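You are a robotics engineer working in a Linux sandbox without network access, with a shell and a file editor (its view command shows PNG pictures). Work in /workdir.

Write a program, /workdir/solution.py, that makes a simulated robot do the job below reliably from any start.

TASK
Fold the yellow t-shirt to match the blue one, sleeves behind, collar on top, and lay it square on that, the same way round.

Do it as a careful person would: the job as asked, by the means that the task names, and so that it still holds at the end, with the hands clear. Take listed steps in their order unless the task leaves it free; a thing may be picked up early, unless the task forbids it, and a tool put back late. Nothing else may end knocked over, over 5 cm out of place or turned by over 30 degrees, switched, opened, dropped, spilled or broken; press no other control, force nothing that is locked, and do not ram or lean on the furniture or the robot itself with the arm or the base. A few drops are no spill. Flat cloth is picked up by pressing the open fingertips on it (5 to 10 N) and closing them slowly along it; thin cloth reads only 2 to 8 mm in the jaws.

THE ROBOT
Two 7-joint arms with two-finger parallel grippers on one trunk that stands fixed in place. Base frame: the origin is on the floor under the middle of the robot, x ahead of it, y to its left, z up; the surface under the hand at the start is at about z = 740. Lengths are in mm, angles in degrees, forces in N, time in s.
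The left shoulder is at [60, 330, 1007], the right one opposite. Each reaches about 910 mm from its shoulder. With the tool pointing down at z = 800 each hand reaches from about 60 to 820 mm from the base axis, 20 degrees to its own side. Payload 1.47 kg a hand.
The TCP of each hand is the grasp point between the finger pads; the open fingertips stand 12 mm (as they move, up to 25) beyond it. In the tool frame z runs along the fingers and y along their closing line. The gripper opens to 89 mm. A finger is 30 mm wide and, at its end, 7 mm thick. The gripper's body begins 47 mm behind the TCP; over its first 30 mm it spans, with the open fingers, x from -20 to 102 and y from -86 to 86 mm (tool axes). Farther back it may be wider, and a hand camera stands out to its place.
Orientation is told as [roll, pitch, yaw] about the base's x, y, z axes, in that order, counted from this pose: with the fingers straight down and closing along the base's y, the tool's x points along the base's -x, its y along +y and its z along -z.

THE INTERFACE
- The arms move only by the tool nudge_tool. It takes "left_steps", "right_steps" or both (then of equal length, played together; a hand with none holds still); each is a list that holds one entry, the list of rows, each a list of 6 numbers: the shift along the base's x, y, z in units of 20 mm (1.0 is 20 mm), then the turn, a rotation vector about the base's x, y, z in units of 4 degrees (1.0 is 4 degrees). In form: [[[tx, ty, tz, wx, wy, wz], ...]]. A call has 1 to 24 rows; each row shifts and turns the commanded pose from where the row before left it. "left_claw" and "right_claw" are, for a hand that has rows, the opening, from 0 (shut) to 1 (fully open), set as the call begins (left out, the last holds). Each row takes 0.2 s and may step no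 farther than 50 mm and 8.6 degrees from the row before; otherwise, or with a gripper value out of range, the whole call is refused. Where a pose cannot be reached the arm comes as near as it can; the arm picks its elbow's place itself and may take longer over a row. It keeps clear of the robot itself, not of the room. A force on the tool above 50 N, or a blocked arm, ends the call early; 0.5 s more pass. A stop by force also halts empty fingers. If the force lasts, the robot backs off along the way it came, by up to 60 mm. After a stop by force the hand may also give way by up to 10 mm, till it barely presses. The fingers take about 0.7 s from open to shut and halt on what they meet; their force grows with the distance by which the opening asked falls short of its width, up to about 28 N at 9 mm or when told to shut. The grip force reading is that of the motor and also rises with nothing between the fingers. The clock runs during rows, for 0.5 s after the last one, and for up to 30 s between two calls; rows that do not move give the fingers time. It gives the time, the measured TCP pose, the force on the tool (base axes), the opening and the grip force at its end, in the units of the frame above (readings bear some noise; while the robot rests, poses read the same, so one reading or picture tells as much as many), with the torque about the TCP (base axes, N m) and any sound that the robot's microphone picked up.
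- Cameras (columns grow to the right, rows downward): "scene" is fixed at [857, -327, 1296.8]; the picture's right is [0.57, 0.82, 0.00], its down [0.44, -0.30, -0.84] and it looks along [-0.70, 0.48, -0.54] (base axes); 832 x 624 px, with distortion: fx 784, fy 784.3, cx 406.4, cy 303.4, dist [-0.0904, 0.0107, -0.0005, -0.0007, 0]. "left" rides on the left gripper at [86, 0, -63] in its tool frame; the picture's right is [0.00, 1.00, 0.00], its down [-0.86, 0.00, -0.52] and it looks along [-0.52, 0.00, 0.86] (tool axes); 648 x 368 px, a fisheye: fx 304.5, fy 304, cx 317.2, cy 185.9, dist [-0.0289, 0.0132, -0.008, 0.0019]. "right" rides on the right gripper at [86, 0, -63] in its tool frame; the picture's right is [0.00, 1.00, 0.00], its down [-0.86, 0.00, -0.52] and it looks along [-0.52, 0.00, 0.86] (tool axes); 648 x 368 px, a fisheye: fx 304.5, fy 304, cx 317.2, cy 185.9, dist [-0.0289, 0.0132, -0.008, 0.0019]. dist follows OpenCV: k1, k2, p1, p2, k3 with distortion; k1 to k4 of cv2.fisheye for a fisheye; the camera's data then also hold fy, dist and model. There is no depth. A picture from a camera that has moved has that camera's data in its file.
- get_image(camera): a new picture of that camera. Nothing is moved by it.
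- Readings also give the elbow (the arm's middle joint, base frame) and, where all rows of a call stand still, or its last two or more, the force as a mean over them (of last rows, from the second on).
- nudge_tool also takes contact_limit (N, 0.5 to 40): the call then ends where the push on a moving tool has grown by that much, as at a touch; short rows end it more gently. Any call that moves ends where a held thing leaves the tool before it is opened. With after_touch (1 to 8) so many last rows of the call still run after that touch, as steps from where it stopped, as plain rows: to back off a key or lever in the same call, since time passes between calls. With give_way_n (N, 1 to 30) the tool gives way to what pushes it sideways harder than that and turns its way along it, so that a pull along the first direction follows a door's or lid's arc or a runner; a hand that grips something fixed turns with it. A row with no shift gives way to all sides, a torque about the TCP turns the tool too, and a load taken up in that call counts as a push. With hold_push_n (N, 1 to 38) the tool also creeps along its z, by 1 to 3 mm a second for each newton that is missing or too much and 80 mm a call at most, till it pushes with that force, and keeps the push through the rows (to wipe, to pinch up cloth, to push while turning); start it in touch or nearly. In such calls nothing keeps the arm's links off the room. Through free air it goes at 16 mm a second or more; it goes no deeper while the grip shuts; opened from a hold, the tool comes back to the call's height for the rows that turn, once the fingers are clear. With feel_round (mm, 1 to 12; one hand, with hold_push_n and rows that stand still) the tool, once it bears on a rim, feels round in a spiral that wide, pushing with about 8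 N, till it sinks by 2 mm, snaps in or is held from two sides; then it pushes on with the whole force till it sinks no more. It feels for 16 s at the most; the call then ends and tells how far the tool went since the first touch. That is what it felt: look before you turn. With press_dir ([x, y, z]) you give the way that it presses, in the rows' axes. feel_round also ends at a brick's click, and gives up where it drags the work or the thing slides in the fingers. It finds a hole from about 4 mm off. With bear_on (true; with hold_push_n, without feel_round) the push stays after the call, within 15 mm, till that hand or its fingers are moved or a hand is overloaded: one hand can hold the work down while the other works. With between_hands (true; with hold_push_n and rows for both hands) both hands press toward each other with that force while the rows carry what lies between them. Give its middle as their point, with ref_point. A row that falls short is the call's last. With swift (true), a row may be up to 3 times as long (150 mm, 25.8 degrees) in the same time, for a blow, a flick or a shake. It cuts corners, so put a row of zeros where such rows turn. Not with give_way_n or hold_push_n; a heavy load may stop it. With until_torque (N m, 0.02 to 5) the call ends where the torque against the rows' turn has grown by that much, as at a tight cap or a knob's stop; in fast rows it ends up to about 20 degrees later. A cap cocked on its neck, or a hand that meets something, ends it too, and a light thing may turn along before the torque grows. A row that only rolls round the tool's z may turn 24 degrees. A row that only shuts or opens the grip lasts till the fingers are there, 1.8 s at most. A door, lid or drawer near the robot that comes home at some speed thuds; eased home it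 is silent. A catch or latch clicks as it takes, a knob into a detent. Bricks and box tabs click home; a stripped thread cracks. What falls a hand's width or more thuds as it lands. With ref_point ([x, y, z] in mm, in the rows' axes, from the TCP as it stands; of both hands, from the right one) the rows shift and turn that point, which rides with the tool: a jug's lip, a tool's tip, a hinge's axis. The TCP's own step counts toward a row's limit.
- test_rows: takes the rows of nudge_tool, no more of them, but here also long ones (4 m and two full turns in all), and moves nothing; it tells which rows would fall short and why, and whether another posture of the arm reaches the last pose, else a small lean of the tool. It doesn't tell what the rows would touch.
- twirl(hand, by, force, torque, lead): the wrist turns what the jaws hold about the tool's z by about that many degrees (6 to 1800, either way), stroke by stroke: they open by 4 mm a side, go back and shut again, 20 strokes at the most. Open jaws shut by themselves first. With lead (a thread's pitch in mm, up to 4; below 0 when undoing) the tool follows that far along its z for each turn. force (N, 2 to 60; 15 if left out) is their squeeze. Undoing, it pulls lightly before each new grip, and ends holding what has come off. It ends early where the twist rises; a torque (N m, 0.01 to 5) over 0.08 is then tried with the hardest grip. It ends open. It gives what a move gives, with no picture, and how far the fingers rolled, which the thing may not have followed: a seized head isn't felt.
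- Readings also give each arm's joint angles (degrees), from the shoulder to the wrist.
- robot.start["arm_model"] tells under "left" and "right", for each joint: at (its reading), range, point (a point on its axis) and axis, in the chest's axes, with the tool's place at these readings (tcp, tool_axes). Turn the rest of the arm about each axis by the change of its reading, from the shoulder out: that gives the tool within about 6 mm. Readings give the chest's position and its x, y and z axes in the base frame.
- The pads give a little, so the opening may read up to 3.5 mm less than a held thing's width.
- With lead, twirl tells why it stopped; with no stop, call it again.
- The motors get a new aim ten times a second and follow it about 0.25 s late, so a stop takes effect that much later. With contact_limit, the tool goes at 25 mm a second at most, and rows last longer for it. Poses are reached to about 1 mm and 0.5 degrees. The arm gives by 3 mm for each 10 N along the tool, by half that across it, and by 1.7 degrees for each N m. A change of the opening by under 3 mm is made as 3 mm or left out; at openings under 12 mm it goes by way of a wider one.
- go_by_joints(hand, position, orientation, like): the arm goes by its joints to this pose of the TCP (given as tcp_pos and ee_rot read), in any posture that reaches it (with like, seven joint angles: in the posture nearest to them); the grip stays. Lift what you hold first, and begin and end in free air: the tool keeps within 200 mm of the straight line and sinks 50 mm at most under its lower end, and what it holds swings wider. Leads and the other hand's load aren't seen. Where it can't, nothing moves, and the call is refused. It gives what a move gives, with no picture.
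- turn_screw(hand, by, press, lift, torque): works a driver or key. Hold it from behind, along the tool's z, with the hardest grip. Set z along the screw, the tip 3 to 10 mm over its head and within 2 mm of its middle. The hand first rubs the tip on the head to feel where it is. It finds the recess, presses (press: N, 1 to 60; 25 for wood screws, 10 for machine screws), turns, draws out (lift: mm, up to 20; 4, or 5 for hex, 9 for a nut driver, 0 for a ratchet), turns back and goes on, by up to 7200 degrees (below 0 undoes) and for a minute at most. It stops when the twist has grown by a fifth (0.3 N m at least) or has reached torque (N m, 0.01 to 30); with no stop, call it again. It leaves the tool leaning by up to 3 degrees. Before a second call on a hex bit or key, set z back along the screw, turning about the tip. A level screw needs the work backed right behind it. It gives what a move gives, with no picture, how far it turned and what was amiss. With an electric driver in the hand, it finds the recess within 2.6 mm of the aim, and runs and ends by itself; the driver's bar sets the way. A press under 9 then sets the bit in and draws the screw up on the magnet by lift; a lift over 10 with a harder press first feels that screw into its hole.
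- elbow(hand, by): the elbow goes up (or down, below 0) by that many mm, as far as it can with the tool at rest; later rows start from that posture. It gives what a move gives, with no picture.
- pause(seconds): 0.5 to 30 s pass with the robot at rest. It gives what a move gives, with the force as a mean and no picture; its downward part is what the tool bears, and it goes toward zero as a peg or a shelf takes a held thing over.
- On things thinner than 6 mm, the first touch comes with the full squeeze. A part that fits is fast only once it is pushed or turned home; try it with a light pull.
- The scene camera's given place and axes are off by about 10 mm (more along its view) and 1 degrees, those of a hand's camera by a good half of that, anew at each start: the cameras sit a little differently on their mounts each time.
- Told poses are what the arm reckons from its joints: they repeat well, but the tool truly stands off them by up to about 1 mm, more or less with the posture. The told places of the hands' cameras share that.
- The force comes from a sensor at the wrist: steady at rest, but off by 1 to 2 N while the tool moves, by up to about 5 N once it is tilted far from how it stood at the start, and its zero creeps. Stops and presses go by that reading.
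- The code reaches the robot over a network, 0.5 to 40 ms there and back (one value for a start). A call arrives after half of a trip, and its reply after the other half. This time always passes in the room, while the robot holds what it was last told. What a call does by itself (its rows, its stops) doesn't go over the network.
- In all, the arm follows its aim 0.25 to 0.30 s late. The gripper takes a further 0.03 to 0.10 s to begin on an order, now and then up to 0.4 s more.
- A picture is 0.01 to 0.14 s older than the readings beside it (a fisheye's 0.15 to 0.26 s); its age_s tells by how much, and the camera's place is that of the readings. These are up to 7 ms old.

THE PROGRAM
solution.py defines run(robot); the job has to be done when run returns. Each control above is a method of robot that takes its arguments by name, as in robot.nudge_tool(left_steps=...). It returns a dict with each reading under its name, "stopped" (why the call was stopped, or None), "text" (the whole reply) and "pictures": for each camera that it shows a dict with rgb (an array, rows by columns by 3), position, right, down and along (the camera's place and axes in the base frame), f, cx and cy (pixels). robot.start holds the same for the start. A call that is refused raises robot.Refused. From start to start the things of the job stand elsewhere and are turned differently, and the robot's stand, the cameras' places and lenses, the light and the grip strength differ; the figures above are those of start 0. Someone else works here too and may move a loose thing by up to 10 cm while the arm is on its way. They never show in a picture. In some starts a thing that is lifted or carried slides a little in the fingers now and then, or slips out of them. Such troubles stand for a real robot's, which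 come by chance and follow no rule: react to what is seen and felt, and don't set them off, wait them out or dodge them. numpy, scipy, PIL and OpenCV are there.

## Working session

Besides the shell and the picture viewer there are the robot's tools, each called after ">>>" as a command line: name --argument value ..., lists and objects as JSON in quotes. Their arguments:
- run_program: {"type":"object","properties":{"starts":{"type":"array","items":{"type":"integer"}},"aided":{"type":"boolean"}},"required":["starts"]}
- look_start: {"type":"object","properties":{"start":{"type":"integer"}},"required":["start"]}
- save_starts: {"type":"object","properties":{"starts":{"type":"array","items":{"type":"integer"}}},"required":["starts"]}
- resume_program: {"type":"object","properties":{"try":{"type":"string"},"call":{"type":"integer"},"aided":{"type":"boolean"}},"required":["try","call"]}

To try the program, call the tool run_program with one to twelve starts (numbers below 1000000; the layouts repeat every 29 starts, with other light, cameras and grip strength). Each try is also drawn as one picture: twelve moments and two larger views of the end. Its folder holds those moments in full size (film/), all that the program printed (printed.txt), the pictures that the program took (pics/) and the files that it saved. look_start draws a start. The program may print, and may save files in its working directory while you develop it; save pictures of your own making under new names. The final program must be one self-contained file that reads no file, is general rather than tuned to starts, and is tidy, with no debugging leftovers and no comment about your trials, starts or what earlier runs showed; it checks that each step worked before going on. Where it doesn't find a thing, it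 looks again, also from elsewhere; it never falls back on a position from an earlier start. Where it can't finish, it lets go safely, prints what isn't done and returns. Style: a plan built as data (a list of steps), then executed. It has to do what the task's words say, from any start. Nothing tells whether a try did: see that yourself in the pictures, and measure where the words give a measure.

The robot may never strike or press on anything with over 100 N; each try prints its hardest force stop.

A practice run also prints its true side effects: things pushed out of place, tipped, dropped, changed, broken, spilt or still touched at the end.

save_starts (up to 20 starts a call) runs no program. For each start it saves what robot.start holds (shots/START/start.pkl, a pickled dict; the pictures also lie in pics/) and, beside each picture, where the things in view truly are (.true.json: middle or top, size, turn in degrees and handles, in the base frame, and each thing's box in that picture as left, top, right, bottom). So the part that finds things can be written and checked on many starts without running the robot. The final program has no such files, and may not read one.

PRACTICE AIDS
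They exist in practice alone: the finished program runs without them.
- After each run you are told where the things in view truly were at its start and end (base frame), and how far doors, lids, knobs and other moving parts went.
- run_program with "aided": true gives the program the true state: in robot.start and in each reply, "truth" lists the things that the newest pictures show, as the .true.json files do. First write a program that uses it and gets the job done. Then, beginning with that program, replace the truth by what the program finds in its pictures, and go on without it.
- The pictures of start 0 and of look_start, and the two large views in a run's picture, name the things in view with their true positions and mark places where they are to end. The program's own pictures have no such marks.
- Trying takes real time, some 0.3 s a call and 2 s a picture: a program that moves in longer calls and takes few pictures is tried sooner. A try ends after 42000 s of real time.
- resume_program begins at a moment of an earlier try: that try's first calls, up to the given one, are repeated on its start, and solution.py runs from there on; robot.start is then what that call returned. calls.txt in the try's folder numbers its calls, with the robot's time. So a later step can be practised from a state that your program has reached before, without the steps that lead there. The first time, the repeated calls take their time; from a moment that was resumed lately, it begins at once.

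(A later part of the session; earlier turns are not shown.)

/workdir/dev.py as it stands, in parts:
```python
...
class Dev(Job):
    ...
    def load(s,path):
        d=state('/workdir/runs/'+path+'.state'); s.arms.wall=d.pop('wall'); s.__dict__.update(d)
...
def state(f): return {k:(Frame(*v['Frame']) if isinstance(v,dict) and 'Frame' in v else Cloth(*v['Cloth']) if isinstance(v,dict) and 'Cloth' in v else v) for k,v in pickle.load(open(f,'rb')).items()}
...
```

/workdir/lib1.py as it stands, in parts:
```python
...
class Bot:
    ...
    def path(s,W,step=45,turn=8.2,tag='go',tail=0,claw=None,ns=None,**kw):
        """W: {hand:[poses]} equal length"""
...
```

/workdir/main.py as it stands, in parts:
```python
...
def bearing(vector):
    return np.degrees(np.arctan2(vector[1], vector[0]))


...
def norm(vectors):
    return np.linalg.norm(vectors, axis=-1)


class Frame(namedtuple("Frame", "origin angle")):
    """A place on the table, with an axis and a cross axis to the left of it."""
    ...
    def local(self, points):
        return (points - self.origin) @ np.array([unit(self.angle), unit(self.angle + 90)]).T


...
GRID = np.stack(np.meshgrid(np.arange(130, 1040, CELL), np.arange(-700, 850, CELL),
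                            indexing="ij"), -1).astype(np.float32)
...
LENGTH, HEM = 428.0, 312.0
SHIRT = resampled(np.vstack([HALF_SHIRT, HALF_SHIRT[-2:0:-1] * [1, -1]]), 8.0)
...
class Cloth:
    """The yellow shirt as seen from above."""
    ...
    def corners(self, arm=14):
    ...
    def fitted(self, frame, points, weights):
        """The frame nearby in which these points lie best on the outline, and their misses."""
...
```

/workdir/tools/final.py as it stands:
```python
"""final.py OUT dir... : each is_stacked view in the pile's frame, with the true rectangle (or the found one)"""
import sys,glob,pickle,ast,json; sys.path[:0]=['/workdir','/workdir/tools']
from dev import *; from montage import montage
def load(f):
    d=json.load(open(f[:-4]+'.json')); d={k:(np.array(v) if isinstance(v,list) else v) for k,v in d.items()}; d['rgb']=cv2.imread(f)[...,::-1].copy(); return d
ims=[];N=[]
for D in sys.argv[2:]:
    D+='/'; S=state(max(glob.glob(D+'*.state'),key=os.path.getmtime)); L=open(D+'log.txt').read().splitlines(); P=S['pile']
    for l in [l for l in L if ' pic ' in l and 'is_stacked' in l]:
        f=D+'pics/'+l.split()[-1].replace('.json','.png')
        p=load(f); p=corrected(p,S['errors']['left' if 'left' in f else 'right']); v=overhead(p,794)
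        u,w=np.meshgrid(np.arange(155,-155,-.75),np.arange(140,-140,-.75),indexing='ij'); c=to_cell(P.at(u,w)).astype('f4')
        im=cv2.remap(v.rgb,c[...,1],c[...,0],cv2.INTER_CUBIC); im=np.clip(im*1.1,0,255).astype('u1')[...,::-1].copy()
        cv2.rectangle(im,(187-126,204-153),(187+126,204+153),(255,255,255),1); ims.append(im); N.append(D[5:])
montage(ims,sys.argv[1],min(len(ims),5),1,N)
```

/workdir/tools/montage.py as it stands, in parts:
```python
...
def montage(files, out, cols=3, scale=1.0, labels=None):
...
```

```bash
cd /workdir; python3 tools/final.py /tmp/a.png runs/025_start{76,82,61,63}; grep -h "NOTE stacked\|NOTE faults\|NOTE packet" runs/025_start{76,82,61,63,62}/log.txt; python3 tools/tr.py runs/025_start{76,82,61,63} | cut -c1-220
```

```text
   NOTE packet frame=[436.0, -16.0]@4.8 size=[221, 174] local=[95, -2] fold=[203, 205, 204] widths=[[86, 88, 87, 84], [90, 88, 86, 85]] hem=[-11, -12, -12]
   NOTE stacked local=[-9, 1] turn=-2 size=[221, 182] pile=[219, 179] edges=[-6, 2, 11, 6] jutting=2 apple=[-50, -7] bare=0
   NOTE faults faults=[63, 61, 29, 22, 0, 33]
   NOTE packet frame=[442.0, -14.0]@3.7 size=[213, 184] local=[103, 1] fold=[205, 210, 205] widths=[[92, 92, 93, 91], [93, 94, 91, 86]] hem=[0, 4, 0]
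   NOTE stacked local=[-11, -4] turn=2 size=[233, 199] pile=[222, 178] edges=[-6, 9, 15, 18] jutting=5 apple=[-43, 5] bare=0
   NOTE faults faults=[63, 67, 21, 41, 0, 24]
   NOTE packet frame=[466.0, -21.0]@-3.5 size=[219, 182] local=[91, 0] fold=[200, 200, 200] widths=[[89, 93, 92, 89], [93, 93, 89, 86]] hem=[-15, -18, -12]
   NOTE stacked local=[-6, -2] turn=-1 size=[216, 177] pile=[218, 177] edges=[-6, 0, 5, 8] jutting=5 apple=[-48, 5] bare=0
   NOTE faults faults=[59, 85, 14, 42, 0, 24]
   NOTE packet frame=[408.0, 91.0]@1.8 size=[215, 169] local=[97, -2] fold=[201, 204, 204] widths=[[84, 86, 84, 83], [85, 86, 81, 81]] hem=[-10, -8, -8]
   NOTE stacked local=[-13, -3] turn=0 size=[215, 186] pile=[220, 178] edges=[-15, 4, 11, 10] jutting=4 apple=[-51, 3] bare=19
   NOTE faults faults=[106, 102, 7, 39, 87, 13]
   NOTE packet frame=[447.0, -225.0]@-7.7 size=[216, 185] local=[133, -319] fold=[282, 273, 285] widths=[[0, 61, 91, 92], [0, 71, 75, 83]] hem=[70, 73, 80]
   NOTE packet frame=[427.0, 454.0]@9.1 size=[207, 187] local=[52, 21] fold=[156, 157, 152] widths=[[97, 93, 94, 0], [92, 87, 81, 0]] hem=[-38, -35, -11]
== runs/025_start76 pile [619.0, -328.0, 771.0] -26.0
 hand [-291, 206] 1048 | mid [-307, 202] size [64, 163] turn 21 top 1063.0 neck [-272, 211] 851 own [[-312, 244, 852], [-281, 187, 853], [-280, 179, 939], [-267, 183, 947]]
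 hand [-38, 3] 1029 | mid [-49, 1] size [82, 157] turn -17 top 1044.0 neck [-16, -8] 831 own [[-33, 40, 828], [-37, -30, 832], [-39, -31, 917], [-27, -32, 926]]
 hand [53, 3] 957 | mid [68, -1] size [83, 159] turn -2 top 971.0 neck [109, -12] 783 own [[105, 43, 791], [80, -30, 787], [39, -30, 841], [61, -32, 849]]
 hand [-84, 2] 808 | mid [-1, 2] size [183, 174] turn -1 top 824.0 neck [91, -9] 784 own [[87, 39, 794], [75, -33, 789], [1, -31, 790], [11, -36, 803]]
 hand [-202, 268] 1100 | mid [-11, 1] size [204, 173] turn -2 top 818.0 neck [90, -12] 783 own [[88, 37, 792], [75, -35, 789], [1, -31, 790], [9, -36, 802]]
   NOTE stacked local=[-9, 1] turn=-2 size=[221, 182] pile=[219, 179] edges=[-6, 2, 11, 6] jutting=2 apple=[-50, -7] bare=0
== runs/025_start82 pile [546.0, -421.0, 771.0] -10.0
 hand [-170, 384] 1049 | mid [-186, 388] size [75, 187] turn 18 top 1067.0 neck [-145, 382] 848 own [[-207, 470, 855], [-159, 350, 868], [-171, 353, 951], [-155, 351, 939]]
 hand [-34, 1] 1030 | mid [-52, 4] size [75, 169] turn -4 top 1047.0 neck [-18, -12] 827 own [[-47, 91, 829], [-36, -43, 846], [-41, -32, 930], [-27, -38, 918]]
 hand [51, 1] 958 | mid [71, -1] size [101, 170] turn -7 top 975.0 neck [115, -18] 780 own [[88, 69, 785], [65, -36, 786], [39, -33, 854], [73, -30, 824]]
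 hand [-87, 0] 809 | mid [-3, 1] size [197, 186] turn -7 top 827.0 neck [93, -13] 783 own [[76, 75, 786], [59, -39, 787], [-1, -24, 796], [49, -16, 807]]
 hand [-67, 415] 1100 | mid [-14, 1] size [203, 188] turn -4 top 818.0 neck [91, -11] 783 own [[76, 75, 786], [59, -39, 787], [-1, -24, 796], [47, -16, 807]]
   NOTE stacked local=[-11, -4] turn=2 size=[233, 199] pile=[222, 178] edges=[-6, 9, 15, 18] jutting=5 apple=[-43, 5] bare=0
== runs/025_start61 pile [533.0, -388.0, 771.0] -10.0
 hand [-120, 351] 1044 | mid [-132, 359] size [80, 161] turn -6 top 1059.0 neck [-96, 359] 851 own [[-126, 402, 847], [-123, 337, 854], [-123, 302, 927], [-124, 399, 920]]
 hand [71, 0] 1024 | mid [60, -1] size [74, 157] turn -8 top 1040.0 neck [105, -1] 831 own [[62, 29, 824], [64, -21, 832], [61, -51, 906], [74, 40, 895]]
 hand [75, 0] 962 | mid [83, 7] size [62, 158] turn -1 top 977.0 neck [117, -1] 771 own [[108, 25, 785], [93, -24, 789], [64, -49, 836], [77, 43, 831]]
 hand [-85, -1] 807 | mid [-5, 0] size [182, 173] turn -2 top 821.0 neck [90, 3] 788 own [[87, 32, 793], [81, -31, 789], [23, -47, 790], [26, 49, 804]]
 hand [-12, 391] 1100 | mid [-14, 3] size [193, 173] turn -4 top 816.0 neck [91, 3] 786 own [[88, 31, 792], [81, -31, 788], [23, -47, 790], [27, 48, 804]]
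   NOTE stacked local=[-6, -2] turn=-1 size=[216, 177] pile=[218, 177] edges=[-6, 0, 5, 8] jutting=5 apple=[-48, 5] bare=0
== runs/025_start63 pile [463.0, -223.0, 771.0] -8.0
 hand [-89, 305] 1048 | mid [-115, 306] size [71, 165] turn 7 top 1066.0 neck [-91, 292] 852 own [[-128, 342, 849], [-115, 269, 855], [-94, 248, 948], [-98, 312, 947]]
 hand [117, 1] 1028 | mid [99, 6] size [61, 159] turn -2 top 1045.0 neck [124, -11] 831 own [[99, 45, 827], [98, -33, 833], [108, -53, 925], [116, 10, 925]]
 hand [87, 0] 968 | mid [82, 5] size [103, 154] turn -25 top 985.0 neck [118, -12] 774 own [[111, 45, 783], [99, -32, 788], [79, -53, 864], [87, 11, 863]]
 hand [-86, 0] 808 | mid [-5, -1] size [192, 179] turn -7 top 826.0 neck [86, -11] 785 own [[92, 51, 787], [71, -36, 801], [2, -49, 792], [6, 11, 797]]
 hand [20, 330] 1100 | mid [-17, -1] size [202, 183] turn -8 top 824.0 neck [81, -19] 787 own [[93, 51, 787], [66, -40, 802], [2, -49, 792], [6, 10, 796]]
   NOTE stacked local=[-13, -3] turn=0 size=[215, 186] pile=[220, 178] edges=[-15, 4, 11, 10] jutting=4 apple=[-51, 3] bare=19
```

View /tmp/a.png

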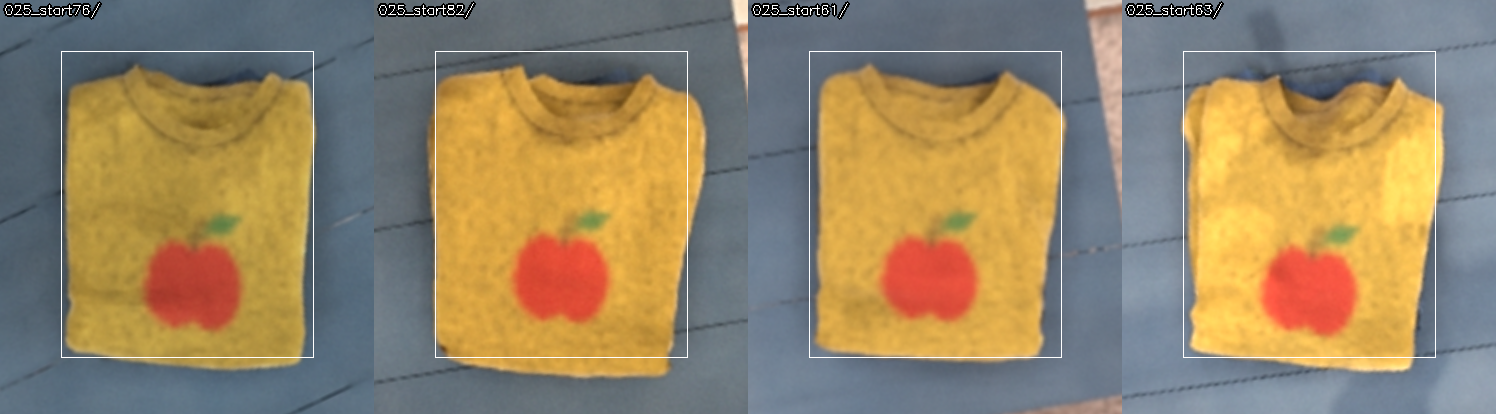

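```bash
cd /workdir && grep "TRUE" runs/025_start76/log.txt | tail -3 | cut -c1-900; python3 tools/tr.py runs/023_start{47,53,32,33} 2>&1| grep -B1 "NOTE\|==" | cut -c1-170; python3 tools/story.py /tmp/b.png 7 0.55 runs/025_start62 runs/025_start65
```

```text
   TRUE {'name': 'yellow t-shirt', 'centre': [602.0, -321.0, 796.0], 'corners': [[480.0, -350.0, 806.0], [660.0, -446.0, 796.0], [733.0, -289.0, 797.0], [567.0, -204.0, 803.0]], 'top_z': 818.0, 'own_corners': [[714.0, -333.0, 792.0], [671.0, -392.0, 789.0], [606.0, -356.0, 790.0], [611.0, -364.0, 802.0]], 'lies_open': 0.26, 'neck': [695.0, -378.0, 783.0]}
   TRUE {'name': 'yellow t-shirt', 'centre': [602.0, -321.0, 796.0], 'corners': [[480.0, -350.0, 806.0], [660.0, -446.0, 796.0], [733.0, -289.0, 797.0], [567.0, -204.0, 803.0]], 'top_z': 818.0, 'own_corners': [[714.0, -333.0, 792.0], [671.0, -392.0, 789.0], [606.0, -356.0, 790.0], [611.0, -364.0, 802.0]], 'lies_open': 0.26, 'neck': [695.0, -378.0, 783.0]}
   TRUE {'name': 'folded blue t-shirt', 'centre': [619.0, -328.0, 771.0], 'size': [189.0, 229.0, 21.0], 'yaw': -116.0, 'tilt': 0, 'foot_top_z': [761.0, 782.0]}
== runs/023_start47 pile [619.0, -329.0, 771.0] -26.0
--
 hand [-202, 267] 1100 | mid [-15, -1] size [208, 182] turn -3 top 817.0 neck [92, 1] 784 own [[78, 71, 789], [52, -87, 789], [15, 46, 790], [10, 19, 791]]
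   NOTE stacked local=[-10, -3] turn=4 size=[231, 194] pile=[220, 178] edges=[-2, 9, 14, 14] jutting=4 apple=[-47, 9] bare=0
--
 hand [-201, 267] 1100 | mid [-97, 367] size [167, 458] turn 32 top 778.0 neck [21, 208] 748 own [[-169, 625, 747], [-236, 432, 744], [66, 244, 750], [-126, 332, 764]]
== runs/023_start53 pile [546.0, -421.0, 771.0] -10.0
--
 hand [-64, 415] 1100 | mid [-21, 8] size [206, 158] turn 5 top 825.0 neck [82, 19] 783 own [[78, 46, 786], [65, -45, 787], [-38, -38, 798], [-23, 44, 790]]
   NOTE stacked local=[-11, 3] turn=-4 size=[223, 181] pile=[219, 177] edges=[-11, 6, 14, 4] jutting=3 apple=[-52, -3] bare=25
--
 hand [-64, 415] 1100 | mid [-38, 424] size [382, 357] turn 13 top 779.0 neck [-271, 397] 742 own [[142, 309, 745], [122, 583, 742], [-166, 579, 743], [-127, 252, 741]]
== runs/023_start32 pile [533.0, -388.0, 771.0] -10.0
--
 hand [-11, 393] 1100 | mid [-2, -2] size [222, 167] turn 6 top 819.0 neck [99, -20] 783 own [[82, 51, 790], [78, -34, 787], [-6, -26, 795], [-1, -11, 806]]
   NOTE stacked local=[-2, -1] turn=-3 size=[223, 185] pile=[221, 177] edges=[-3, 4, 4, 9] jutting=1 apple=[-45, -19] bare=0
--
 hand [-11, 393] 1100 | mid [-85, 436] size [417, 475] turn 24 top 763.0 neck [-183, 418] 742 own [[56, 610, 745], [75, 299, 743], [-198, 185, 747], [-265, 658, 742]]
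== runs/023_start33 pile [570.0, 16.0, 771.0] -28.0
--
 hand [-161, 269] 1100 | mid [-8, -1] size [219, 185] turn -2 top 819.0 neck [99, -7] 783 own [[80, 87, 801], [73, -31, 788], [14, -52, 799], [9, 36, 800]]
   NOTE stacked local=[2, 4] turn=-3 size=[229, 192] pile=[220, 178] edges=[3, 15, 3, 8] jutting=6 apple=[-43, -18] bare=0
```

View /tmp/b.png

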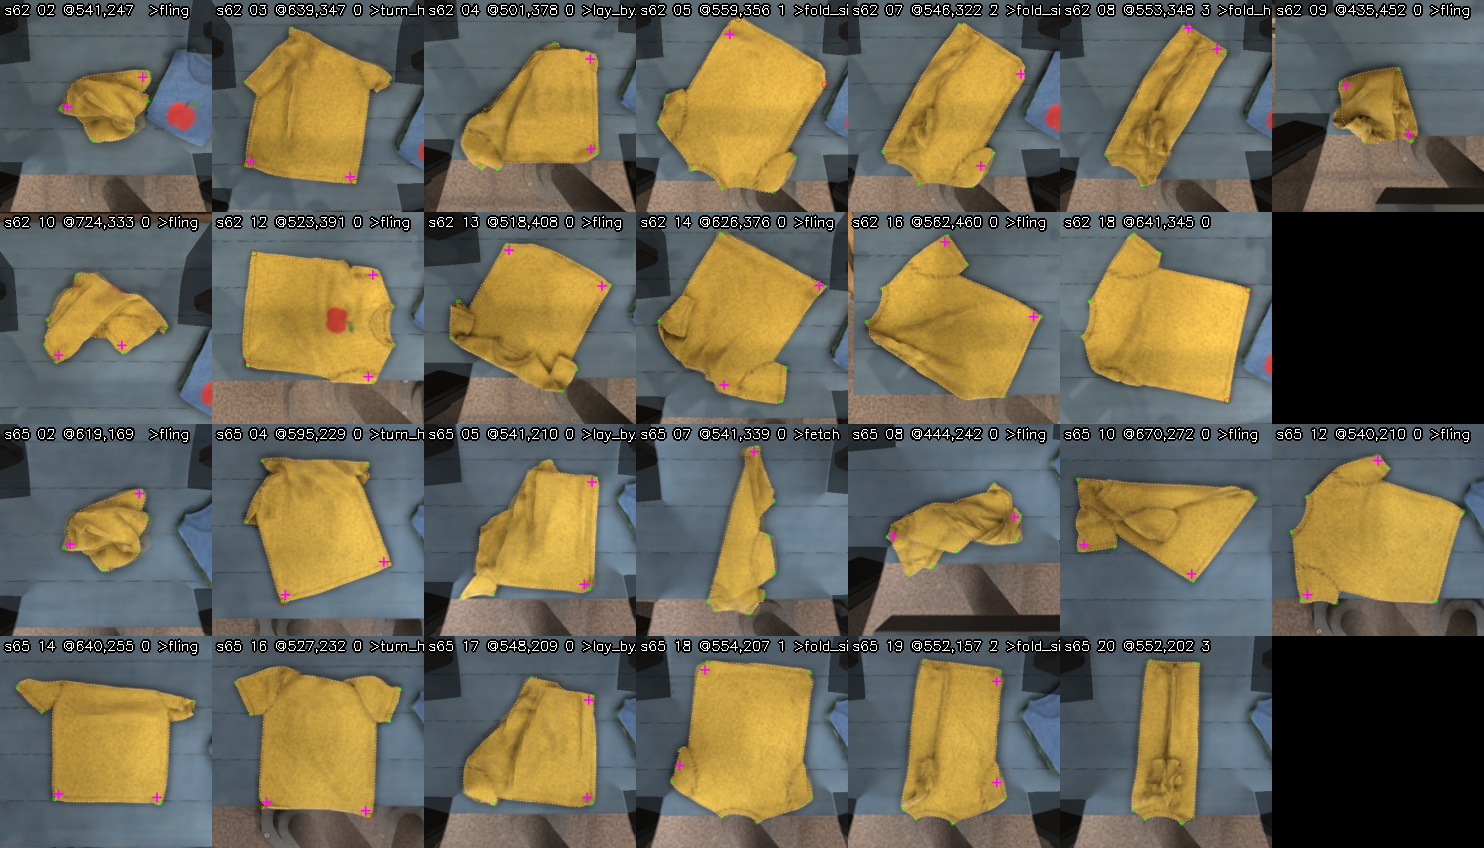

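```bash
cd /workdir && grep -n "fold_hem" runs/025_start62/log.txt | cut -c1-260; grep "^table" runs/025_start62/log.txt; grep "seen[0-9]" runs/025_start6[25]/log.txt | cut -c1-110; python3 - <<'EOF'
import sys,glob; sys.path[:0]=['/workdir','/workdir/tools']
from dev import *; from montage import montage
ims=[];N=[]
for s,c in [(76,(619,-328)),(82,(546,-421)),(61,(533,-388)),(63,(463,-223))]:
    D=f'runs/025_start{s}/'; S=state(max(glob.glob(D+'*.state'),key=os.path.getmtime)); print(s,'true centre in my pile frame',S['pile'].local(np.array(c,float)).round(1),S['pile'].angle)
    f=sorted(glob.glob(D+'pics/*_left.png'))[-1]; ims.append(cv2.imread(f)[20:300,120:540]); N.append(str(s))
montage(ims,'/tmp/a.png',2,1.5,N)
EOF
```

```text
181:#145 [2548 308.9] fold_hem/fold_over/take/hover/move | 763 287 877 -58 5 -46 F-1 w32.0 J-23,59,24,-76 | 706 204 869 43 25 25 F-0 w31.6 J30,59,16,2 
182:#146 [2549 309.9] fold_hem/fold_over/take/pinch/move | 764 286 808 -58 6 -46 F-1 w32.0 J-23,64,24,-81 | 707 207 798 44 25 25 F-0 w31.6 J31,66,15,1 
183:#147 [2563 312.2] fold_hem/fold_over/take/pinch/move | 763 286 768 -59 5 -46 F-1 w32.0 J-22,68,24,-83 | 708 207 759 43 25 25 F0 w31.6 J32,71,14,2 
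184:#148 [2582 313.3] fold_hem/fold_over/take/pinch/press_and_close | 764 287 757 -59 5 -46 F-1 w32.0 J-22,70,24,-84 | 708 207 751 44 25 25 F3 w31.6 J32,72,14,2 
185:#149 [2602 314.5] fold_hem/fold_over/take/pinch/press_and_close | 766 287 756 -59 6 -46 F5 w32.0 J-22,70,24,-84 | 708 207 750 44 25 25 F6 w31.6 J32,72,14,2 
186:#150 [2734 320.2] fold_hem/fold_over/take/pinch/press_and_close | 765 287 753 -59 5 -47 F7 w4.0 J-22,71,24,-84 | 709 209 750 44 26 25 F7 w3.6 J32,72,14,2 
187:#151 [2867 325.7] fold_hem/fold_over/move | 461 467 827 -47 -34 -11 F0 w3.2 J-26,31,9,-62 | 410 384 825 70 13 36 F-0 w3.6 J50,52,17,6 
188:#152 [3010 331.1] fold_hem/fold_over/move | 414 495 764 145 -32 0 F2 w3.6 J6,29,-27,122 | 364 412 765 74 10 34 F1 w3.6 J55,61,17,5 
189:#153 [3043 332.0] fold_hem/fold_over/move | 410 497 760 161 -31 1 F5 w3.6 J9,30,-30,138 | 360 415 760 74 9 34 F2 w3.6 J55,62,17,5 
190:#154 [3113 334.0] fold_hem/fold_over/release | 410 496 761 161 -31 1 F1 w26.4 J10,30,-30,138 | 358 415 759 74 9 34 F0 w26.4 J55,61,17,5 
191:#155 [3165 335.9] fold_hem/fold_over/release/move | 427 497 899 159 -31 1 F1 w26.4 J12,19,-33,138 | 353 395 898 74 9 34 F-0 w26.4 J50,44,22,3 
table 350.5 986.5 731.0 pile [568.  16.] -26 [219.27774305 177.95191585] work Frame(origin=array([360.5, 420. ]), angle=-25)
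runs/025_start62/log.txt:   seen01 area 332 up False hem 0 fit 99.3 [334. 201.] 10
runs/025_start62/log.txt:   seen02 area 335 up False hem 0 fit 98.8 [333. 201.] 10
runs/025_start62/log.txt:   seen03 area 1137 up False hem 2 fit 16.5 [831. 339.] 172
runs/025_start62/log.txt:   seen04 area 893 up False hem 0 fit 38.6 [401. 568.] -71
runs/025_start62/log.txt:   seen05 area 1349 up False hem 2 fit 5.3 [362. 456.] -30
runs/025_start62/log.txt:   seen06 area 1089 up False hem 0 fit 23.0 [369. 466.] -33
runs/025_start62/log.txt:   seen07 area 1029 up False hem 0 fit 28.9 [699. 167.] 142
runs/025_start62/log.txt:   seen08 area 657 up False hem 0 fit 60.6 [340. 372.] -4
runs/025_start62/log.txt:   seen09 area 338 up False hem 0 fit 99.8 [630. 338.] 154
runs/025_start62/log.txt:   seen10 area 462 up False hem 0 fit 76.5 [591. 502.] -47
runs/025_start62/log.txt:   seen11 area 1199 up True hem 0 fit 14.4 [503. 185.] 84
runs/025_start62/log.txt:   seen12 area 1209 up True hem 2 fit 14.2 [506. 187.] 84
runs/025_start62/log.txt:   seen13 area 1100 up False hem 0 fit 28.1 [362. 489.] -28
runs/025_start62/log.txt:   seen14 area 1226 up False hem 0 fit 20.1 [472. 509.] -34
runs/025_start62/log.txt:   seen15 area 1220 up False hem 0 fit 13.7 [647. 650.] -121
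runs/025_start62/log.txt:   seen16 area 1221 up False hem 0 fit 13.6 [660. 641.] -124
runs/025_start62/log.txt:   seen17 area 1343 up False hem 2 fit 8.7 [661. 559.] -103
runs/025_start62/log.txt:   seen18 area 1342 up False hem 2 fit 8.6 [647. 564.] -100
runs/025_start65/log.txt:   seen01 area 339 up False hem 0 fit 98.0 [804.  47.] 155
runs/025_start65/log.txt:   seen02 area 331 up False hem 0 fit 99.5 [781.  34.] 149
runs/025_start65/log.txt:   seen03 area 1089 up False hem 2 fit 20.2 [802. 297.] -161
runs/025_start65/log.txt:   seen04 area 1085 up False hem 2 fit 20.4 [801. 299.] -161
runs/025_start65/log.txt:   seen05 area 914 up False hem 0 fit 36.0 [723. 130.] 166
runs/025_start65/log.txt:   seen06 area 466 up False hem 0 fit 80.9 [355. 453.] -46
runs/025_start65/log.txt:   seen07 area 468 up False hem 0 fit 81.1 [353. 454.] -46
runs/025_start65/log.txt:   seen08 area 479 up False hem 0 fit 75.4 [454.  53.] 93
runs/025_start65/log.txt:   seen09 area 722 up False hem 0 fit 56.0 [754. 418.] -111
runs/025_start65/log.txt:   seen10 area 876 up False hem 0 fit 45.5 [671. 520.] -93
runs/025_start65/log.txt:   seen11 area 1349 up False hem 0 fit 7.8 [578. 428.] -106
runs/025_start65/log.txt:   seen12 area 1349 up False hem 0 fit 8.0 [578. 428.] -106
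runs/025_start65/log.txt:   seen13 area 1038 up False hem 2 fit 29.4 [675. 411.] -101
runs/025_start65/log.txt:   seen14 area 1095 up False hem 0 fit 29.0 [673. 413.] -100
runs/025_start65/log.txt:   seen15 area 1247 up False hem 2 fit 23.6 [715. 214.] 176
runs/025_start65/log.txt:   seen16 area 1265 up False hem 2 fit 24.8 [715. 214.] 176
runs/025_start65/log.txt:   seen17 area 934 up False hem 0 fit 38.9 [460. 403.] -76
runs/025_start65/log.txt:   seen18 area 1329 up False hem 0 fit 6.5 [343. 222.] -8
runs/025_start65/log.txt:   seen19 area 1004 up False hem 0 fit 32.5 [765.  82.] 166
runs/025_start65/log.txt:   seen20 area 675 up False hem 0 fit 60.0 [365. 302.] -31
76 true centre in my pile frame [ 0.5 -2.7] -25.721531351881005
82 true centre in my pile frame [ 3.8 -0.5] -9.400004718272415
61 true centre in my pile frame [4.8 0.2] -9.807640813741164
63 true centre in my pile frame [ 2.7 -0.5] -8.071464214116205
```

View /tmp/a.png

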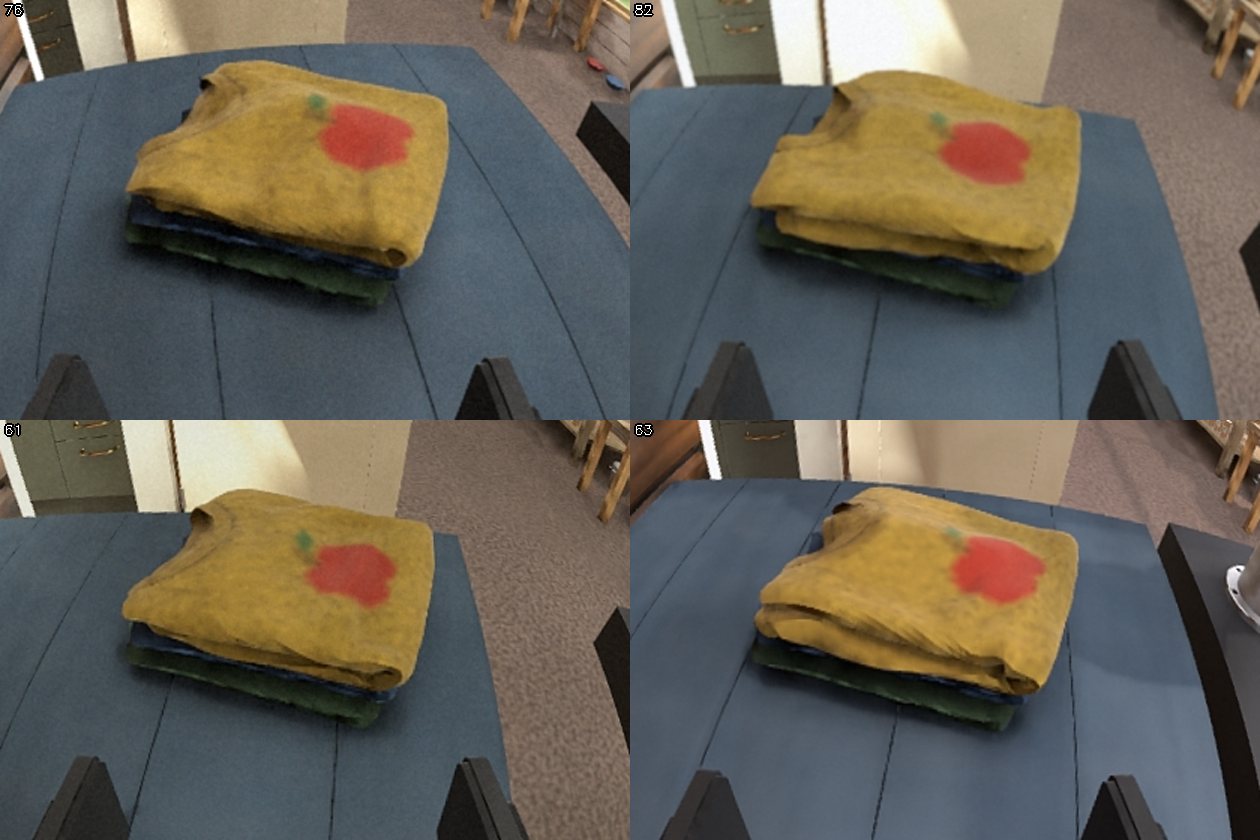

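```bash
cd /workdir && cat > tools/hems.py <<'EOF'
import sys,glob,re,ast; sys.path[:0]=['/workdir','/workdir/tools']
from dev import *
def cases():
    for D in sorted(glob.glob('/workdir/runs/02[1-9]_*/')+glob.glob('/workdir/runs/03*/')):
        T=None; last=None; on=False
        if not os.path.exists(D+'log.txt'): continue
        for l in open(D+'log.txt'):
            if 'TRUE' in l and 'yellow' in l: T=ast.literal_eval(l.split('TRUE ')[1])
            m=re.match(r'\s+seen(\d+)',l)
            if m: last=m[1]
            if 'NOTE spread' in l and T and 'own_corners' in T:
                d=pickle.load(open(f'{D}seen{last}.pkl','rb')); pm=np.unpackbits(d['print'])[:GRID[...,0].size].reshape(GRID.shape[:2])>0
                yield D[-12:]+last,Cloth(d['outline'],pm),np.array(T['own_corners'])[:2,:2],T['lies_open']
if __name__=='__main__':
  shape = SHIRT[SHIRT[:, 0] > LENGTH - 160] - [LENGTH, 0]
  for name,c,H,op in cases():
    out=[]; C=c.corners(); miss=[min(norm(k.place-h) for k in C) for h in H]
    for a,b in permutations(C,2):
        span=norm(a.place-b.place); f=Frame((a.place+b.place)/2,bearing(a.place-b.place)-90)
        if .8<span/HEM<1.12 and f.local(c.middle)[0]<-40:
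            ms=c.fitted(f,shape*[1,(span+10)/HEM],1)[1]; true=max(norm(H-a.place).min(),norm(H-b.place).min())<30
            out.append((round(float(np.sqrt(np.mean(ms**2))),1),'T' if true else 'f',round(span/HEM,2),int(a.angle),int(b.angle)))
    out.sort()
    if out and (out[0][1]=='f' and out[0][0]<16 or any(o[1]=='T' and (o[0]>4.5 or not .88<o[2]<1.06) for o in out)) or max(miss)<25 and not any(o[1]=='T' for o in out): print(name,op,np.round(miss),round(norm(H[0]-H[1])),out[:3])
EOF
python3 tools/hems.py | sed 's/np.float64//g'
```

```text
/021_start0/04 0.64 [ 2. 23.] 287 [(6.1, 'T', (0.98), 116, 138), (8.1, 'f', (1.01), 149, 138), (10.8, 'f', (1.04), 138, 127)]
/021_start0/05 0.92 [ 5. 22.] 287 [(6.4, 'f', (1.0), 106, 152), (12.5, 'T', (0.89), 106, 127), (21.3, 'f', (0.98), 124, 118)]
021_start18/05 0.93 [14.  2.] 304 [(4.6, 'T', (0.94), 131, 111), (16.9, 'f', (1.11), 144, 146), (20.8, 'f', (0.98), 129, 93)]
/021_start2/04 0.62 [11. 15.] 305 [(8.0, 'f', (1.02), 141, 116), (8.1, 'f', (0.98), 158, 141), (8.2, 'T', (0.97), 108, 105)]
/021_start2/05 0.92 [ 3. 15.] 301 [(5.7, 'f', (1.0), 128, 148), (7.2, 'T', (0.94), 128, 137), (19.9, 'f', (1.04), 163, 128)]
021_start24/04 0.64 [ 2. 13.] 303 [(6.8, 'T', (0.99), 113, 125), (7.8, 'f', (1.05), 125, 96), (11.6, 'f', (1.11), 125, 112)]
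021_start24/05 0.93 [ 4. 11.] 292 [(5.4, 'f', (1.01), 133, 159), (7.0, 'T', (0.94), 133, 126), (16.8, 'f', (1.11), 146, 133)]
/021_start4/03 0.74 [3. 1.] 304 [(4.6, 'T', (0.97), 102, 110), (10.0, 'f', (0.97), 84, 103), (18.0, 'f', (1.08), 156, 103)]
/021_start4/04 0.61 [ 7. 11.] 267 [(8.5, 'f', (1.05), 128, 120), (9.5, 'T', (0.88), 125, 128), (10.4, 'f', (1.0), 128, 123)]
/021_start4/05 0.92 [18. 22.] 281 [(7.9, 'T', (0.94), 132, 145), (17.3, 'f', (0.83), 132, 133), (18.2, 'f', (1.11), 133, 141)]
/021_start9/04 0.61 [3. 5.] 304 [(4.9, 'f', (1.0), 110, 158), (8.2, 'T', (0.98), 119, 110), (11.8, 'f', (1.08), 123, 119)]
/021_start9/05 0.73 [3. 8.] 200 [(13.2, 'f', (0.96), 114, 115), (13.6, 'f', (0.98), 164, 115), (14.2, 'f', (1.0), 164, 153)]
/021_start9/06 0.92 [4. 6.] 305 [(4.7, 'T', (0.96), 113, 136), (20.5, 'f', (1.07), 136, 116), (20.7, 'f', (1.02), 117, 105)]
/021_start9/07 0.85 [ 6. 14.] 281 [(9.5, 'T', (0.89), 117, 137), (13.2, 'f', (1.06), 128, 149), (15.9, 'f', (0.97), 128, 126)]
/022_start1/04 0.62 [ 1. 11.] 300 [(5.0, 'T', (0.95), 120, 136), (10.2, 'f', (1.09), 136, 120), (10.6, 'f', (1.1), 136, 149)]
/022_start1/05 0.89 [ 5. 13.] 296 [(4.8, 'T', (0.98), 117, 146), (15.4, 'f', (0.86), 117, 148), (20.8, 'f', (0.93), 121, 133)]
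022_start11/04 0.63 [ 6. 28.] 297 [(6.2, 'f', (1.01), 141, 75), (6.2, 'f', (1.01), 141, 164), (7.5, 'f', (1.05), 141, 114)]
022_start11/05 0.92 [8. 7.] 294 [(5.4, 'T', (0.94), 107, 134), (19.0, 'f', (1.08), 164, 107), (20.3, 'f', (1.0), 117, 112)]
022_start17/04 0.63 [12. 10.] 281 [(8.0, 'f', (1.07), 130, 145), (8.4, 'f', (0.99), 130, 139), (10.3, 'T', (0.92), 134, 130)]
022_start17/05 0.92 [10. 12.] 277 [(10.2, 'T', (0.9), 137, 131), (20.5, 'f', (0.96), 121, 144), (20.7, 'f', (0.95), 121, 122)]
022_start18/04 0.59 [ 9. 24.] 305 [(6.0, 'f', (0.92), 129, 112), (7.8, 'f', (1.01), 129, 125), (10.4, 'T', (1.01), 106, 129)]
022_start18/05 0.87 [ 8. 22.] 294 [(6.2, 'T', (0.98), 107, 151), (8.7, 'T', (0.9), 107, 133), (16.4, 'f', (1.05), 161, 138)]
022_start22/04 0.62 [ 1. 14.] 304 [(7.1, 'T', (0.98), 119, 129), (8.1, 'f', (1.07), 129, 91), (9.3, 'f', (1.09), 129, 117)]
/022_start6/04 0.58 [3. 8.] 289 [(8.1, 'T', (0.95), 122, 115), (8.4, 'f', (0.97), 115, 117), (9.4, 'f', (1.05), 115, 163)]
/022_start6/05 0.92 [12.  3.] 288 [(8.6, 'T', (0.9), 126, 119), (20.3, 'f', (0.95), 115, 125), (20.8, 'f', (1.09), 119, 104)]
023_start32/04 0.62 [1. 9.] 300 [(6.6, 'f', (1.01), 133, 78), (6.7, 'f', (1.01), 133, 153), (8.6, 'T', (0.93), 122, 133)]
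023_start32/05 0.89 [5. 8.] 289 [(5.8, 'T', (0.95), 117, 153), (16.1, 'f', (0.84), 117, 144), (20.1, 'f', (0.95), 116, 108)]
023_start32/14 0.48 [97.  2.] 100 [(12.1, 'f', (0.84), 122, 120), (16.8, 'f', (0.91), 104, 122), (17.5, 'f', (1.0), 105, 112)]
023_start32/15 0.83 [15. 51.] 285 [(7.6, 'f', (0.95), 97, 87), (10.3, 'f', (0.99), 117, 122), (11.2, 'f', (1.01), 117, 107)]
023_start32/16 0.76 [39.  4.] 286 [(10.5, 'f', (0.97), 111, 116), (11.1, 'f', (0.99), 106, 116), (11.4, 'f', (0.92), 85, 92)]
023_start32/17 0.74 [ 5. 41.] 297 [(10.3, 'f', (0.89), 124, 164), (10.4, 'f', (0.93), 90, 86), (13.6, 'f', (0.97), 98, 111)]
023_start32/18 0.53 [89.  5.] 277 [(11.8, 'f', (1.09), 103, 113), (15.1, 'f', (0.82), 92, 93), (15.6, 'f', (0.97), 118, 113)]
023_start32/19 0.82 [  4. 142.] 185 [(14.8, 'f', (1.11), 129, 111), (17.5, 'f', (1.0), 111, 128), (17.6, 'f', (0.99), 109, 128)]
023_start32/20 0.71 [36.  4.] 267 [(10.3, 'f', (0.88), 86, 96), (15.4, 'f', (0.91), 127, 115), (17.2, 'f', (0.95), 105, 115)]
023_start32/21 0.77 [ 96. 130.] 213 [(11.4, 'f', (1.1), 127, 88), (20.5, 'f', (1.01), 129, 102), (20.6, 'f', (1.01), 129, 103)]
023_start33/04 0.61 [12.  8.] 279 [(5.3, 'T', (0.93), 135, 140), (11.2, 'f', (1.11), 140, 116), (13.0, 'T', (0.84), 136, 140)]
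023_start33/05 0.87 [6. 5.] 271 [(8.8, 'f', (0.98), 126, 147), (9.4, 'T', (0.9), 126, 142), (12.8, 'f', (1.1), 135, 128)]
023_start33/20 0.64 [43. 10.] 173 [(14.9, 'f', (1.05), 97, 107), (15.0, 'f', (0.93), 139, 99), (15.6, 'f', (0.88), 157, 134)]
023_start33/21 0.72 [7. 4.] 294 [(5.2, 'T', (0.95), 105, 107), (7.6, 'f', (1.03), 107, 144), (7.8, 'f', (1.03), 67, 105)]
023_start33/22 0.34 [37.  7.] 219 [(13.4, 'f', (1.01), 139, 115), (14.3, 'f', (1.09), 110, 106), (17.0, 'f', (0.88), 164, 115)]
023_start33/24 0.34 [37.  8.] 219 [(13.6, 'f', (1.02), 138, 113), (14.6, 'f', (1.08), 105, 107), (16.4, 'f', (0.9), 164, 113)]
023_start33/25 0.34 [36.  9.] 219 [(13.7, 'f', (1.01), 139, 114), (14.2, 'f', (1.08), 114, 107), (17.1, 'f', (0.88), 162, 114)]
023_start33/26 0.34 [37.  8.] 219 [(13.4, 'f', (1.01), 141, 113), (14.1, 'f', (1.08), 112, 107), (18.0, 'f', (0.85), 105, 112)]
023_start33/27 0.42 [ 3. 32.] 215 [(15.1, 'f', (0.87), 119, 164), (15.4, 'f', (1.0), 164, 117), (15.6, 'f', (0.87), 117, 119)]
023_start46/03 0.71 [4. 5.] 307 [(6.5, 'T', (0.96), 109, 107), (10.0, 'f', (0.97), 73, 116), (15.1, 'f', (0.97), 116, 109)]
023_start46/06 0.6 [40. 15.] 252 [(6.7, 'f', (0.92), 126, 120), (8.6, 'f', (0.93), 131, 126), (8.8, 'f', (1.01), 154, 131)]
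023_start46/07 0.9 [24.  7.] 262 [(6.2, 'f', (0.98), 158, 127), (13.3, 'T', (0.88), 147, 127), (19.6, 'f', (0.94), 127, 126)]
023_start46/08 0.91 [26.  5.] 257 [(7.0, 'f', (0.98), 141, 146), (10.7, 'T', (0.9), 141, 145), (15.9, 'f', (1.11), 145, 121)]
023_start46/09 0.89 [18.  9.] 263 [(11.9, 'T', (0.88), 127, 128), (14.1, 'f', (1.11), 128, 130), (16.1, 'f', (1.08), 131, 127)]
023_start46/10 0.86 [5. 2.] 299 [(5.1, 'f', (1.01), 164, 124), (6.5, 'T', (0.94), 108, 124), (12.1, 'f', (1.1), 138, 164)]
023_start46/11 0.87 [ 6. 13.] 278 [(9.2, 'f', (0.93), 135, 147), (9.4, 'f', (1.01), 154, 129), (11.6, 'f', (1.05), 154, 147)]
023_start46/12 0.9 [28.  5.] 269 [(7.5, 'T', (0.94), 134, 141), (14.7, 'f', (1.11), 129, 164), (16.3, 'f', (1.1), 141, 130)]
023_start46/13 0.9 [12. 34.] 266 [(14.0, 'f', (1.12), 131, 132), (21.2, 'f', (0.95), 132, 130), (21.4, 'f', (0.92), 128, 122)]
023_start46/19 0.4 [90.  5.] 279 [(15.5, 'f', (0.9), 109, 164), (21.7, 'f', (1.01), 95, 109), (25.2, 'f', (0.92), 103, 95)]
023_start47/04 0.6 [20.  4.] 305 [(5.3, 'f', (0.99), 120, 59), (6.4, 'T', (0.99), 120, 120), (9.9, 'f', (1.07), 120, 84)]
023_start47/05 0.93 [ 2. 16.] 299 [(10.4, 'T', (0.91), 139, 126), (19.0, 'f', (1.07), 126, 139), (19.5, 'f', (1.11), 126, 96)]
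023_start47/15 0.48 [ 1. 53.] 161 [(11.0, 'f', (0.94), 110, 129), (12.6, 'f', (0.96), 110, 108), (20.3, 'f', (0.94), 83, 142)]
023_start47/17 0.44 [118.   7.] 214 [(12.2, 'f', (0.91), 151, 145), (17.8, 'f', (0.85), 145, 148), (20.1, 'f', (1.08), 104, 110)]
023_start47/18 0.66 [39.  6.] 224 [(7.1, 'f', (0.83), 104, 108), (13.5, 'f', (0.84), 160, 119), (13.7, 'f', (0.82), 160, 104)]
023_start47/20 0.47 [124.  30.] 240 [(15.8, 'f', (0.88), 107, 99), (23.1, 'f', (1.1), 97, 107)]
023_start47/21 0.7 [ 6. 23.] 272 [(8.9, 'f', (0.83), 107, 147), (13.3, 'f', (1.11), 115, 147), (14.8, 'T', (0.93), 107, 144)]
023_start47/23 0.42 [95.  2.] 204 [(13.6, 'f', (1.05), 94, 109)]
023_start53/04 0.6 [4. 6.] 295 [(5.6, 'T', (0.96), 107, 113), (6.5, 'f', (0.93), 113, 70), (6.7, 'f', (1.01), 113, 104)]
023_start53/05 0.92 [8. 9.] 296 [(6.2, 'T', (0.95), 131, 139), (15.2, 'f', (1.06), 149, 145), (19.9, 'f', (0.98), 119, 99)]
023_start53/14 0.23 [5. 8.] 81 []
023_start53/15 0.53 [43. 49.] 92 [(12.9, 'f', (1.1), 132, 107), (32.3, 'f', (0.94), 159, 107)]
023_start53/16 0.56 [6. 2.] 185 [(9.3, 'f', (0.86), 142, 110), (9.3, 'f', (0.87), 142, 118), (11.6, 'f', (0.99), 142, 108)]
023_start53/17 0.7 [ 4. 32.] 252 [(9.3, 'f', (0.89), 104, 104), (22.1, 'f', (0.95), 85, 108), (33.0, 'f', (0.88), 85, 123)]
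023_start53/18 0.65 [ 4. 26.] 250 [(8.2, 'T', (0.88), 101, 93), (9.4, 'f', (0.9), 101, 152), (17.1, 'f', (0.8), 114, 104)]
023_start53/19 0.69 [115.   9.] 256 [(14.0, 'f', (1.09), 149, 80), (14.4, 'f', (1.01), 110, 131), (14.8, 'f', (1.11), 111, 102)]
023_start53/22 0.89 [ 9. 20.] 274 [(7.2, 'T', (0.92), 147, 130), (16.5, 'T', (0.83), 139, 130), (17.5, 'f', (1.12), 130, 146)]
023_start60/04 0.61 [5. 3.] 310 [(6.3, 'T', (0.97), 126, 124), (8.1, 'f', (0.93), 124, 144), (11.6, 'f', (1.1), 118, 126)]
023_start60/05 0.92 [ 7. 15.] 303 [(5.2, 'T', (0.97), 135, 146), (12.0, 'T', (0.88), 135, 142), (19.5, 'f', (1.1), 146, 138)]
023_start60/12 0.69 [ 9. 99.] 180 [(14.3, 'f', (1.0), 102, 100), (16.6, 'f', (1.09), 138, 100), (19.5, 'f', (1.06), 156, 138)]
023_start60/13 0.76 [ 1. 31.] 249 [(8.1, 'f', (0.88), 105, 125), (9.8, 'f', (1.1), 112, 161), (10.0, 'f', (1.04), 137, 91)]
023_start60/14 0.53 [ 3. 10.] 236 [(15.1, 'f', (1.1), 155, 102), (18.5, 'f', (1.01), 65, 101), (22.0, 'f', (0.95), 112, 101)]
023_start60/15 0.37 [27.  8.] 268 [(18.4, 'f', (1.0), 48, 106), (18.9, 'f', (0.98), 122, 106), (27.7, 'T', (0.85), 106, 75)]
023_start60/16 0.3 [28.  7.] 275 [(26.0, 'f', (0.98), 127, 156), (27.1, 'f', (1.01), 65, 156), (32.2, 'T', (0.89), 107, 65)]
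023_start60/17 0.49 [ 42. 112.] 253 [(11.0, 'f', (1.11), 164, 151), (13.3, 'f', (0.98), 164, 101), (13.5, 'f', (0.98), 51, 101)]
023_start60/19 0.85 [27. 31.] 223 [(5.9, 'f', (0.9), 118, 127), (18.8, 'f', (0.95), 114, 122), (19.7, 'f', (0.97), 87, 118)]
023_start60/20 0.88 [23. 13.] 250 [(5.9, 'f', (0.95), 152, 118), (13.7, 'f', (1.11), 89, 138), (14.1, 'T', (0.83), 138, 118)]
024_start62/03 0.68 [4. 7.] 312 [(9.0, 'T', (0.97), 110, 107), (12.8, 'f', (0.97), 79, 89), (23.3, 'f', (0.91), 89, 110)]
024_start76/04 0.66 [4. 4.] 308 [(10.4, 'T', (0.96), 104, 99), (12.5, 'f', (0.95), 147, 104), (14.3, 'f', (0.97), 61, 104)]
025_start61/06 0.63 [ 1. 11.] 282 [(7.5, 'f', (1.03), 144, 128), (7.6, 'f', (0.98), 123, 144), (9.5, 'f', (0.96), 144, 70)]
025_start61/07 0.88 [13. 16.] 281 [(7.9, 'T', (0.95), 112, 145), (10.9, 'f', (1.01), 112, 164), (13.5, 'f', (1.07), 117, 141)]
025_start62/04 0.61 [ 9. 15.] 274 [(6.0, 'T', (0.95), 128, 152), (9.3, 'f', (1.07), 152, 143), (9.9, 'f', (1.06), 152, 153)]
025_start62/05 0.91 [16. 28.] 273 [(5.8, 'T', (0.95), 136, 151), (16.6, 'T', (0.83), 136, 144), (20.5, 'f', (0.95), 114, 128)]
025_start62/13 0.74 [35.  6.] 277 [(7.8, 'f', (1.09), 109, 162), (9.0, 'f', (1.02), 109, 130), (9.1, 'f', (0.97), 126, 109)]
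025_start62/14 0.82 [21.  8.] 291 [(6.8, 'T', (1.02), 110, 85), (17.4, 'f', (1.08), 85, 118), (21.1, 'f', (0.87), 110, 150)]
025_start62/16 0.83 [ 1. 38.] 262 [(10.8, 'f', (1.01), 113, 109), (10.9, 'f', (1.03), 113, 104), (14.9, 'f', (0.98), 99, 146)]
025_start63/05 0.61 [4. 8.] 300 [(6.7, 'T', (0.96), 138, 127), (10.7, 'f', (1.09), 127, 74), (11.3, 'f', (1.1), 127, 107)]
025_start63/06 0.91 [ 5. 22.] 295 [(5.7, 'f', (0.99), 116, 142), (13.8, 'T', (0.87), 116, 141), (20.5, 'f', (0.97), 117, 96)]
025_start65/05 0.62 [3. 6.] 309 [(6.3, 'T', (0.97), 116, 125), (13.3, 'f', (1.08), 125, 140), (13.8, 'f', (1.1), 140, 116)]
025_start65/08 0.34 [24.  6.] 81 [(6.7, 'f', (1.05), 121, 103), (11.8, 'f', (1.09), 118, 88), (12.6, 'f', (0.98), 119, 88)]
025_start65/10 0.6 [4. 3.] 281 [(13.3, 'f', (0.89), 152, 109), (14.1, 'T', (0.9), 107, 109), (24.5, 'f', (1.03), 109, 104)]
025_start65/12 0.92 [11. 16.] 257 [(12.5, 'T', (0.82), 102, 114), (21.5, 'f', (1.01), 121, 111), (21.6, 'f', (1.01), 121, 123)]
025_start65/14 0.74 [7. 3.] 285 [(6.2, 'T', (0.93), 107, 104), (8.2, 'f', (0.94), 106, 107), (8.4, 'f', (1.03), 104, 98)]
025_start65/16 0.86 [8. 6.] 290 [(5.2, 'T', (0.94), 97, 108), (16.2, 'f', (1.12), 108, 103), (19.5, 'f', (1.01), 158, 95)]
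025_start65/17 0.62 [11. 12.] 285 [(7.7, 'f', (1.07), 126, 144), (10.6, 'T', (0.93), 108, 126), (15.4, 'f', (1.09), 156, 126)]
025_start65/18 0.88 [ 9. 12.] 285 [(10.1, 'T', (0.89), 138, 122), (17.9, 'f', (1.09), 123, 138), (20.4, 'f', (0.92), 113, 132)]
025_start76/06 0.61 [4. 4.] 304 [(5.5, 'T', (0.98), 117, 130), (6.9, 'f', (1.01), 130, 160), (13.0, 'f', (1.09), 130, 124)]
025_start76/07 0.92 [ 3. 24.] 291 [(13.1, 'T', (0.87), 126, 145), (20.8, 'f', (0.99), 123, 120), (21.2, 'f', (0.96), 123, 106)]
025_start82/06 0.61 [4. 6.] 303 [(5.3, 'f', (0.97), 125, 127), (6.2, 'T', (0.97), 121, 125), (12.6, 'f', (1.07), 125, 122)]
025_start82/07 0.9 [ 7. 15.] 298 [(7.7, 'T', (0.9), 118, 135), (20.6, 'f', (0.97), 116, 116), (20.8, 'f', (0.94), 116, 100)]
```

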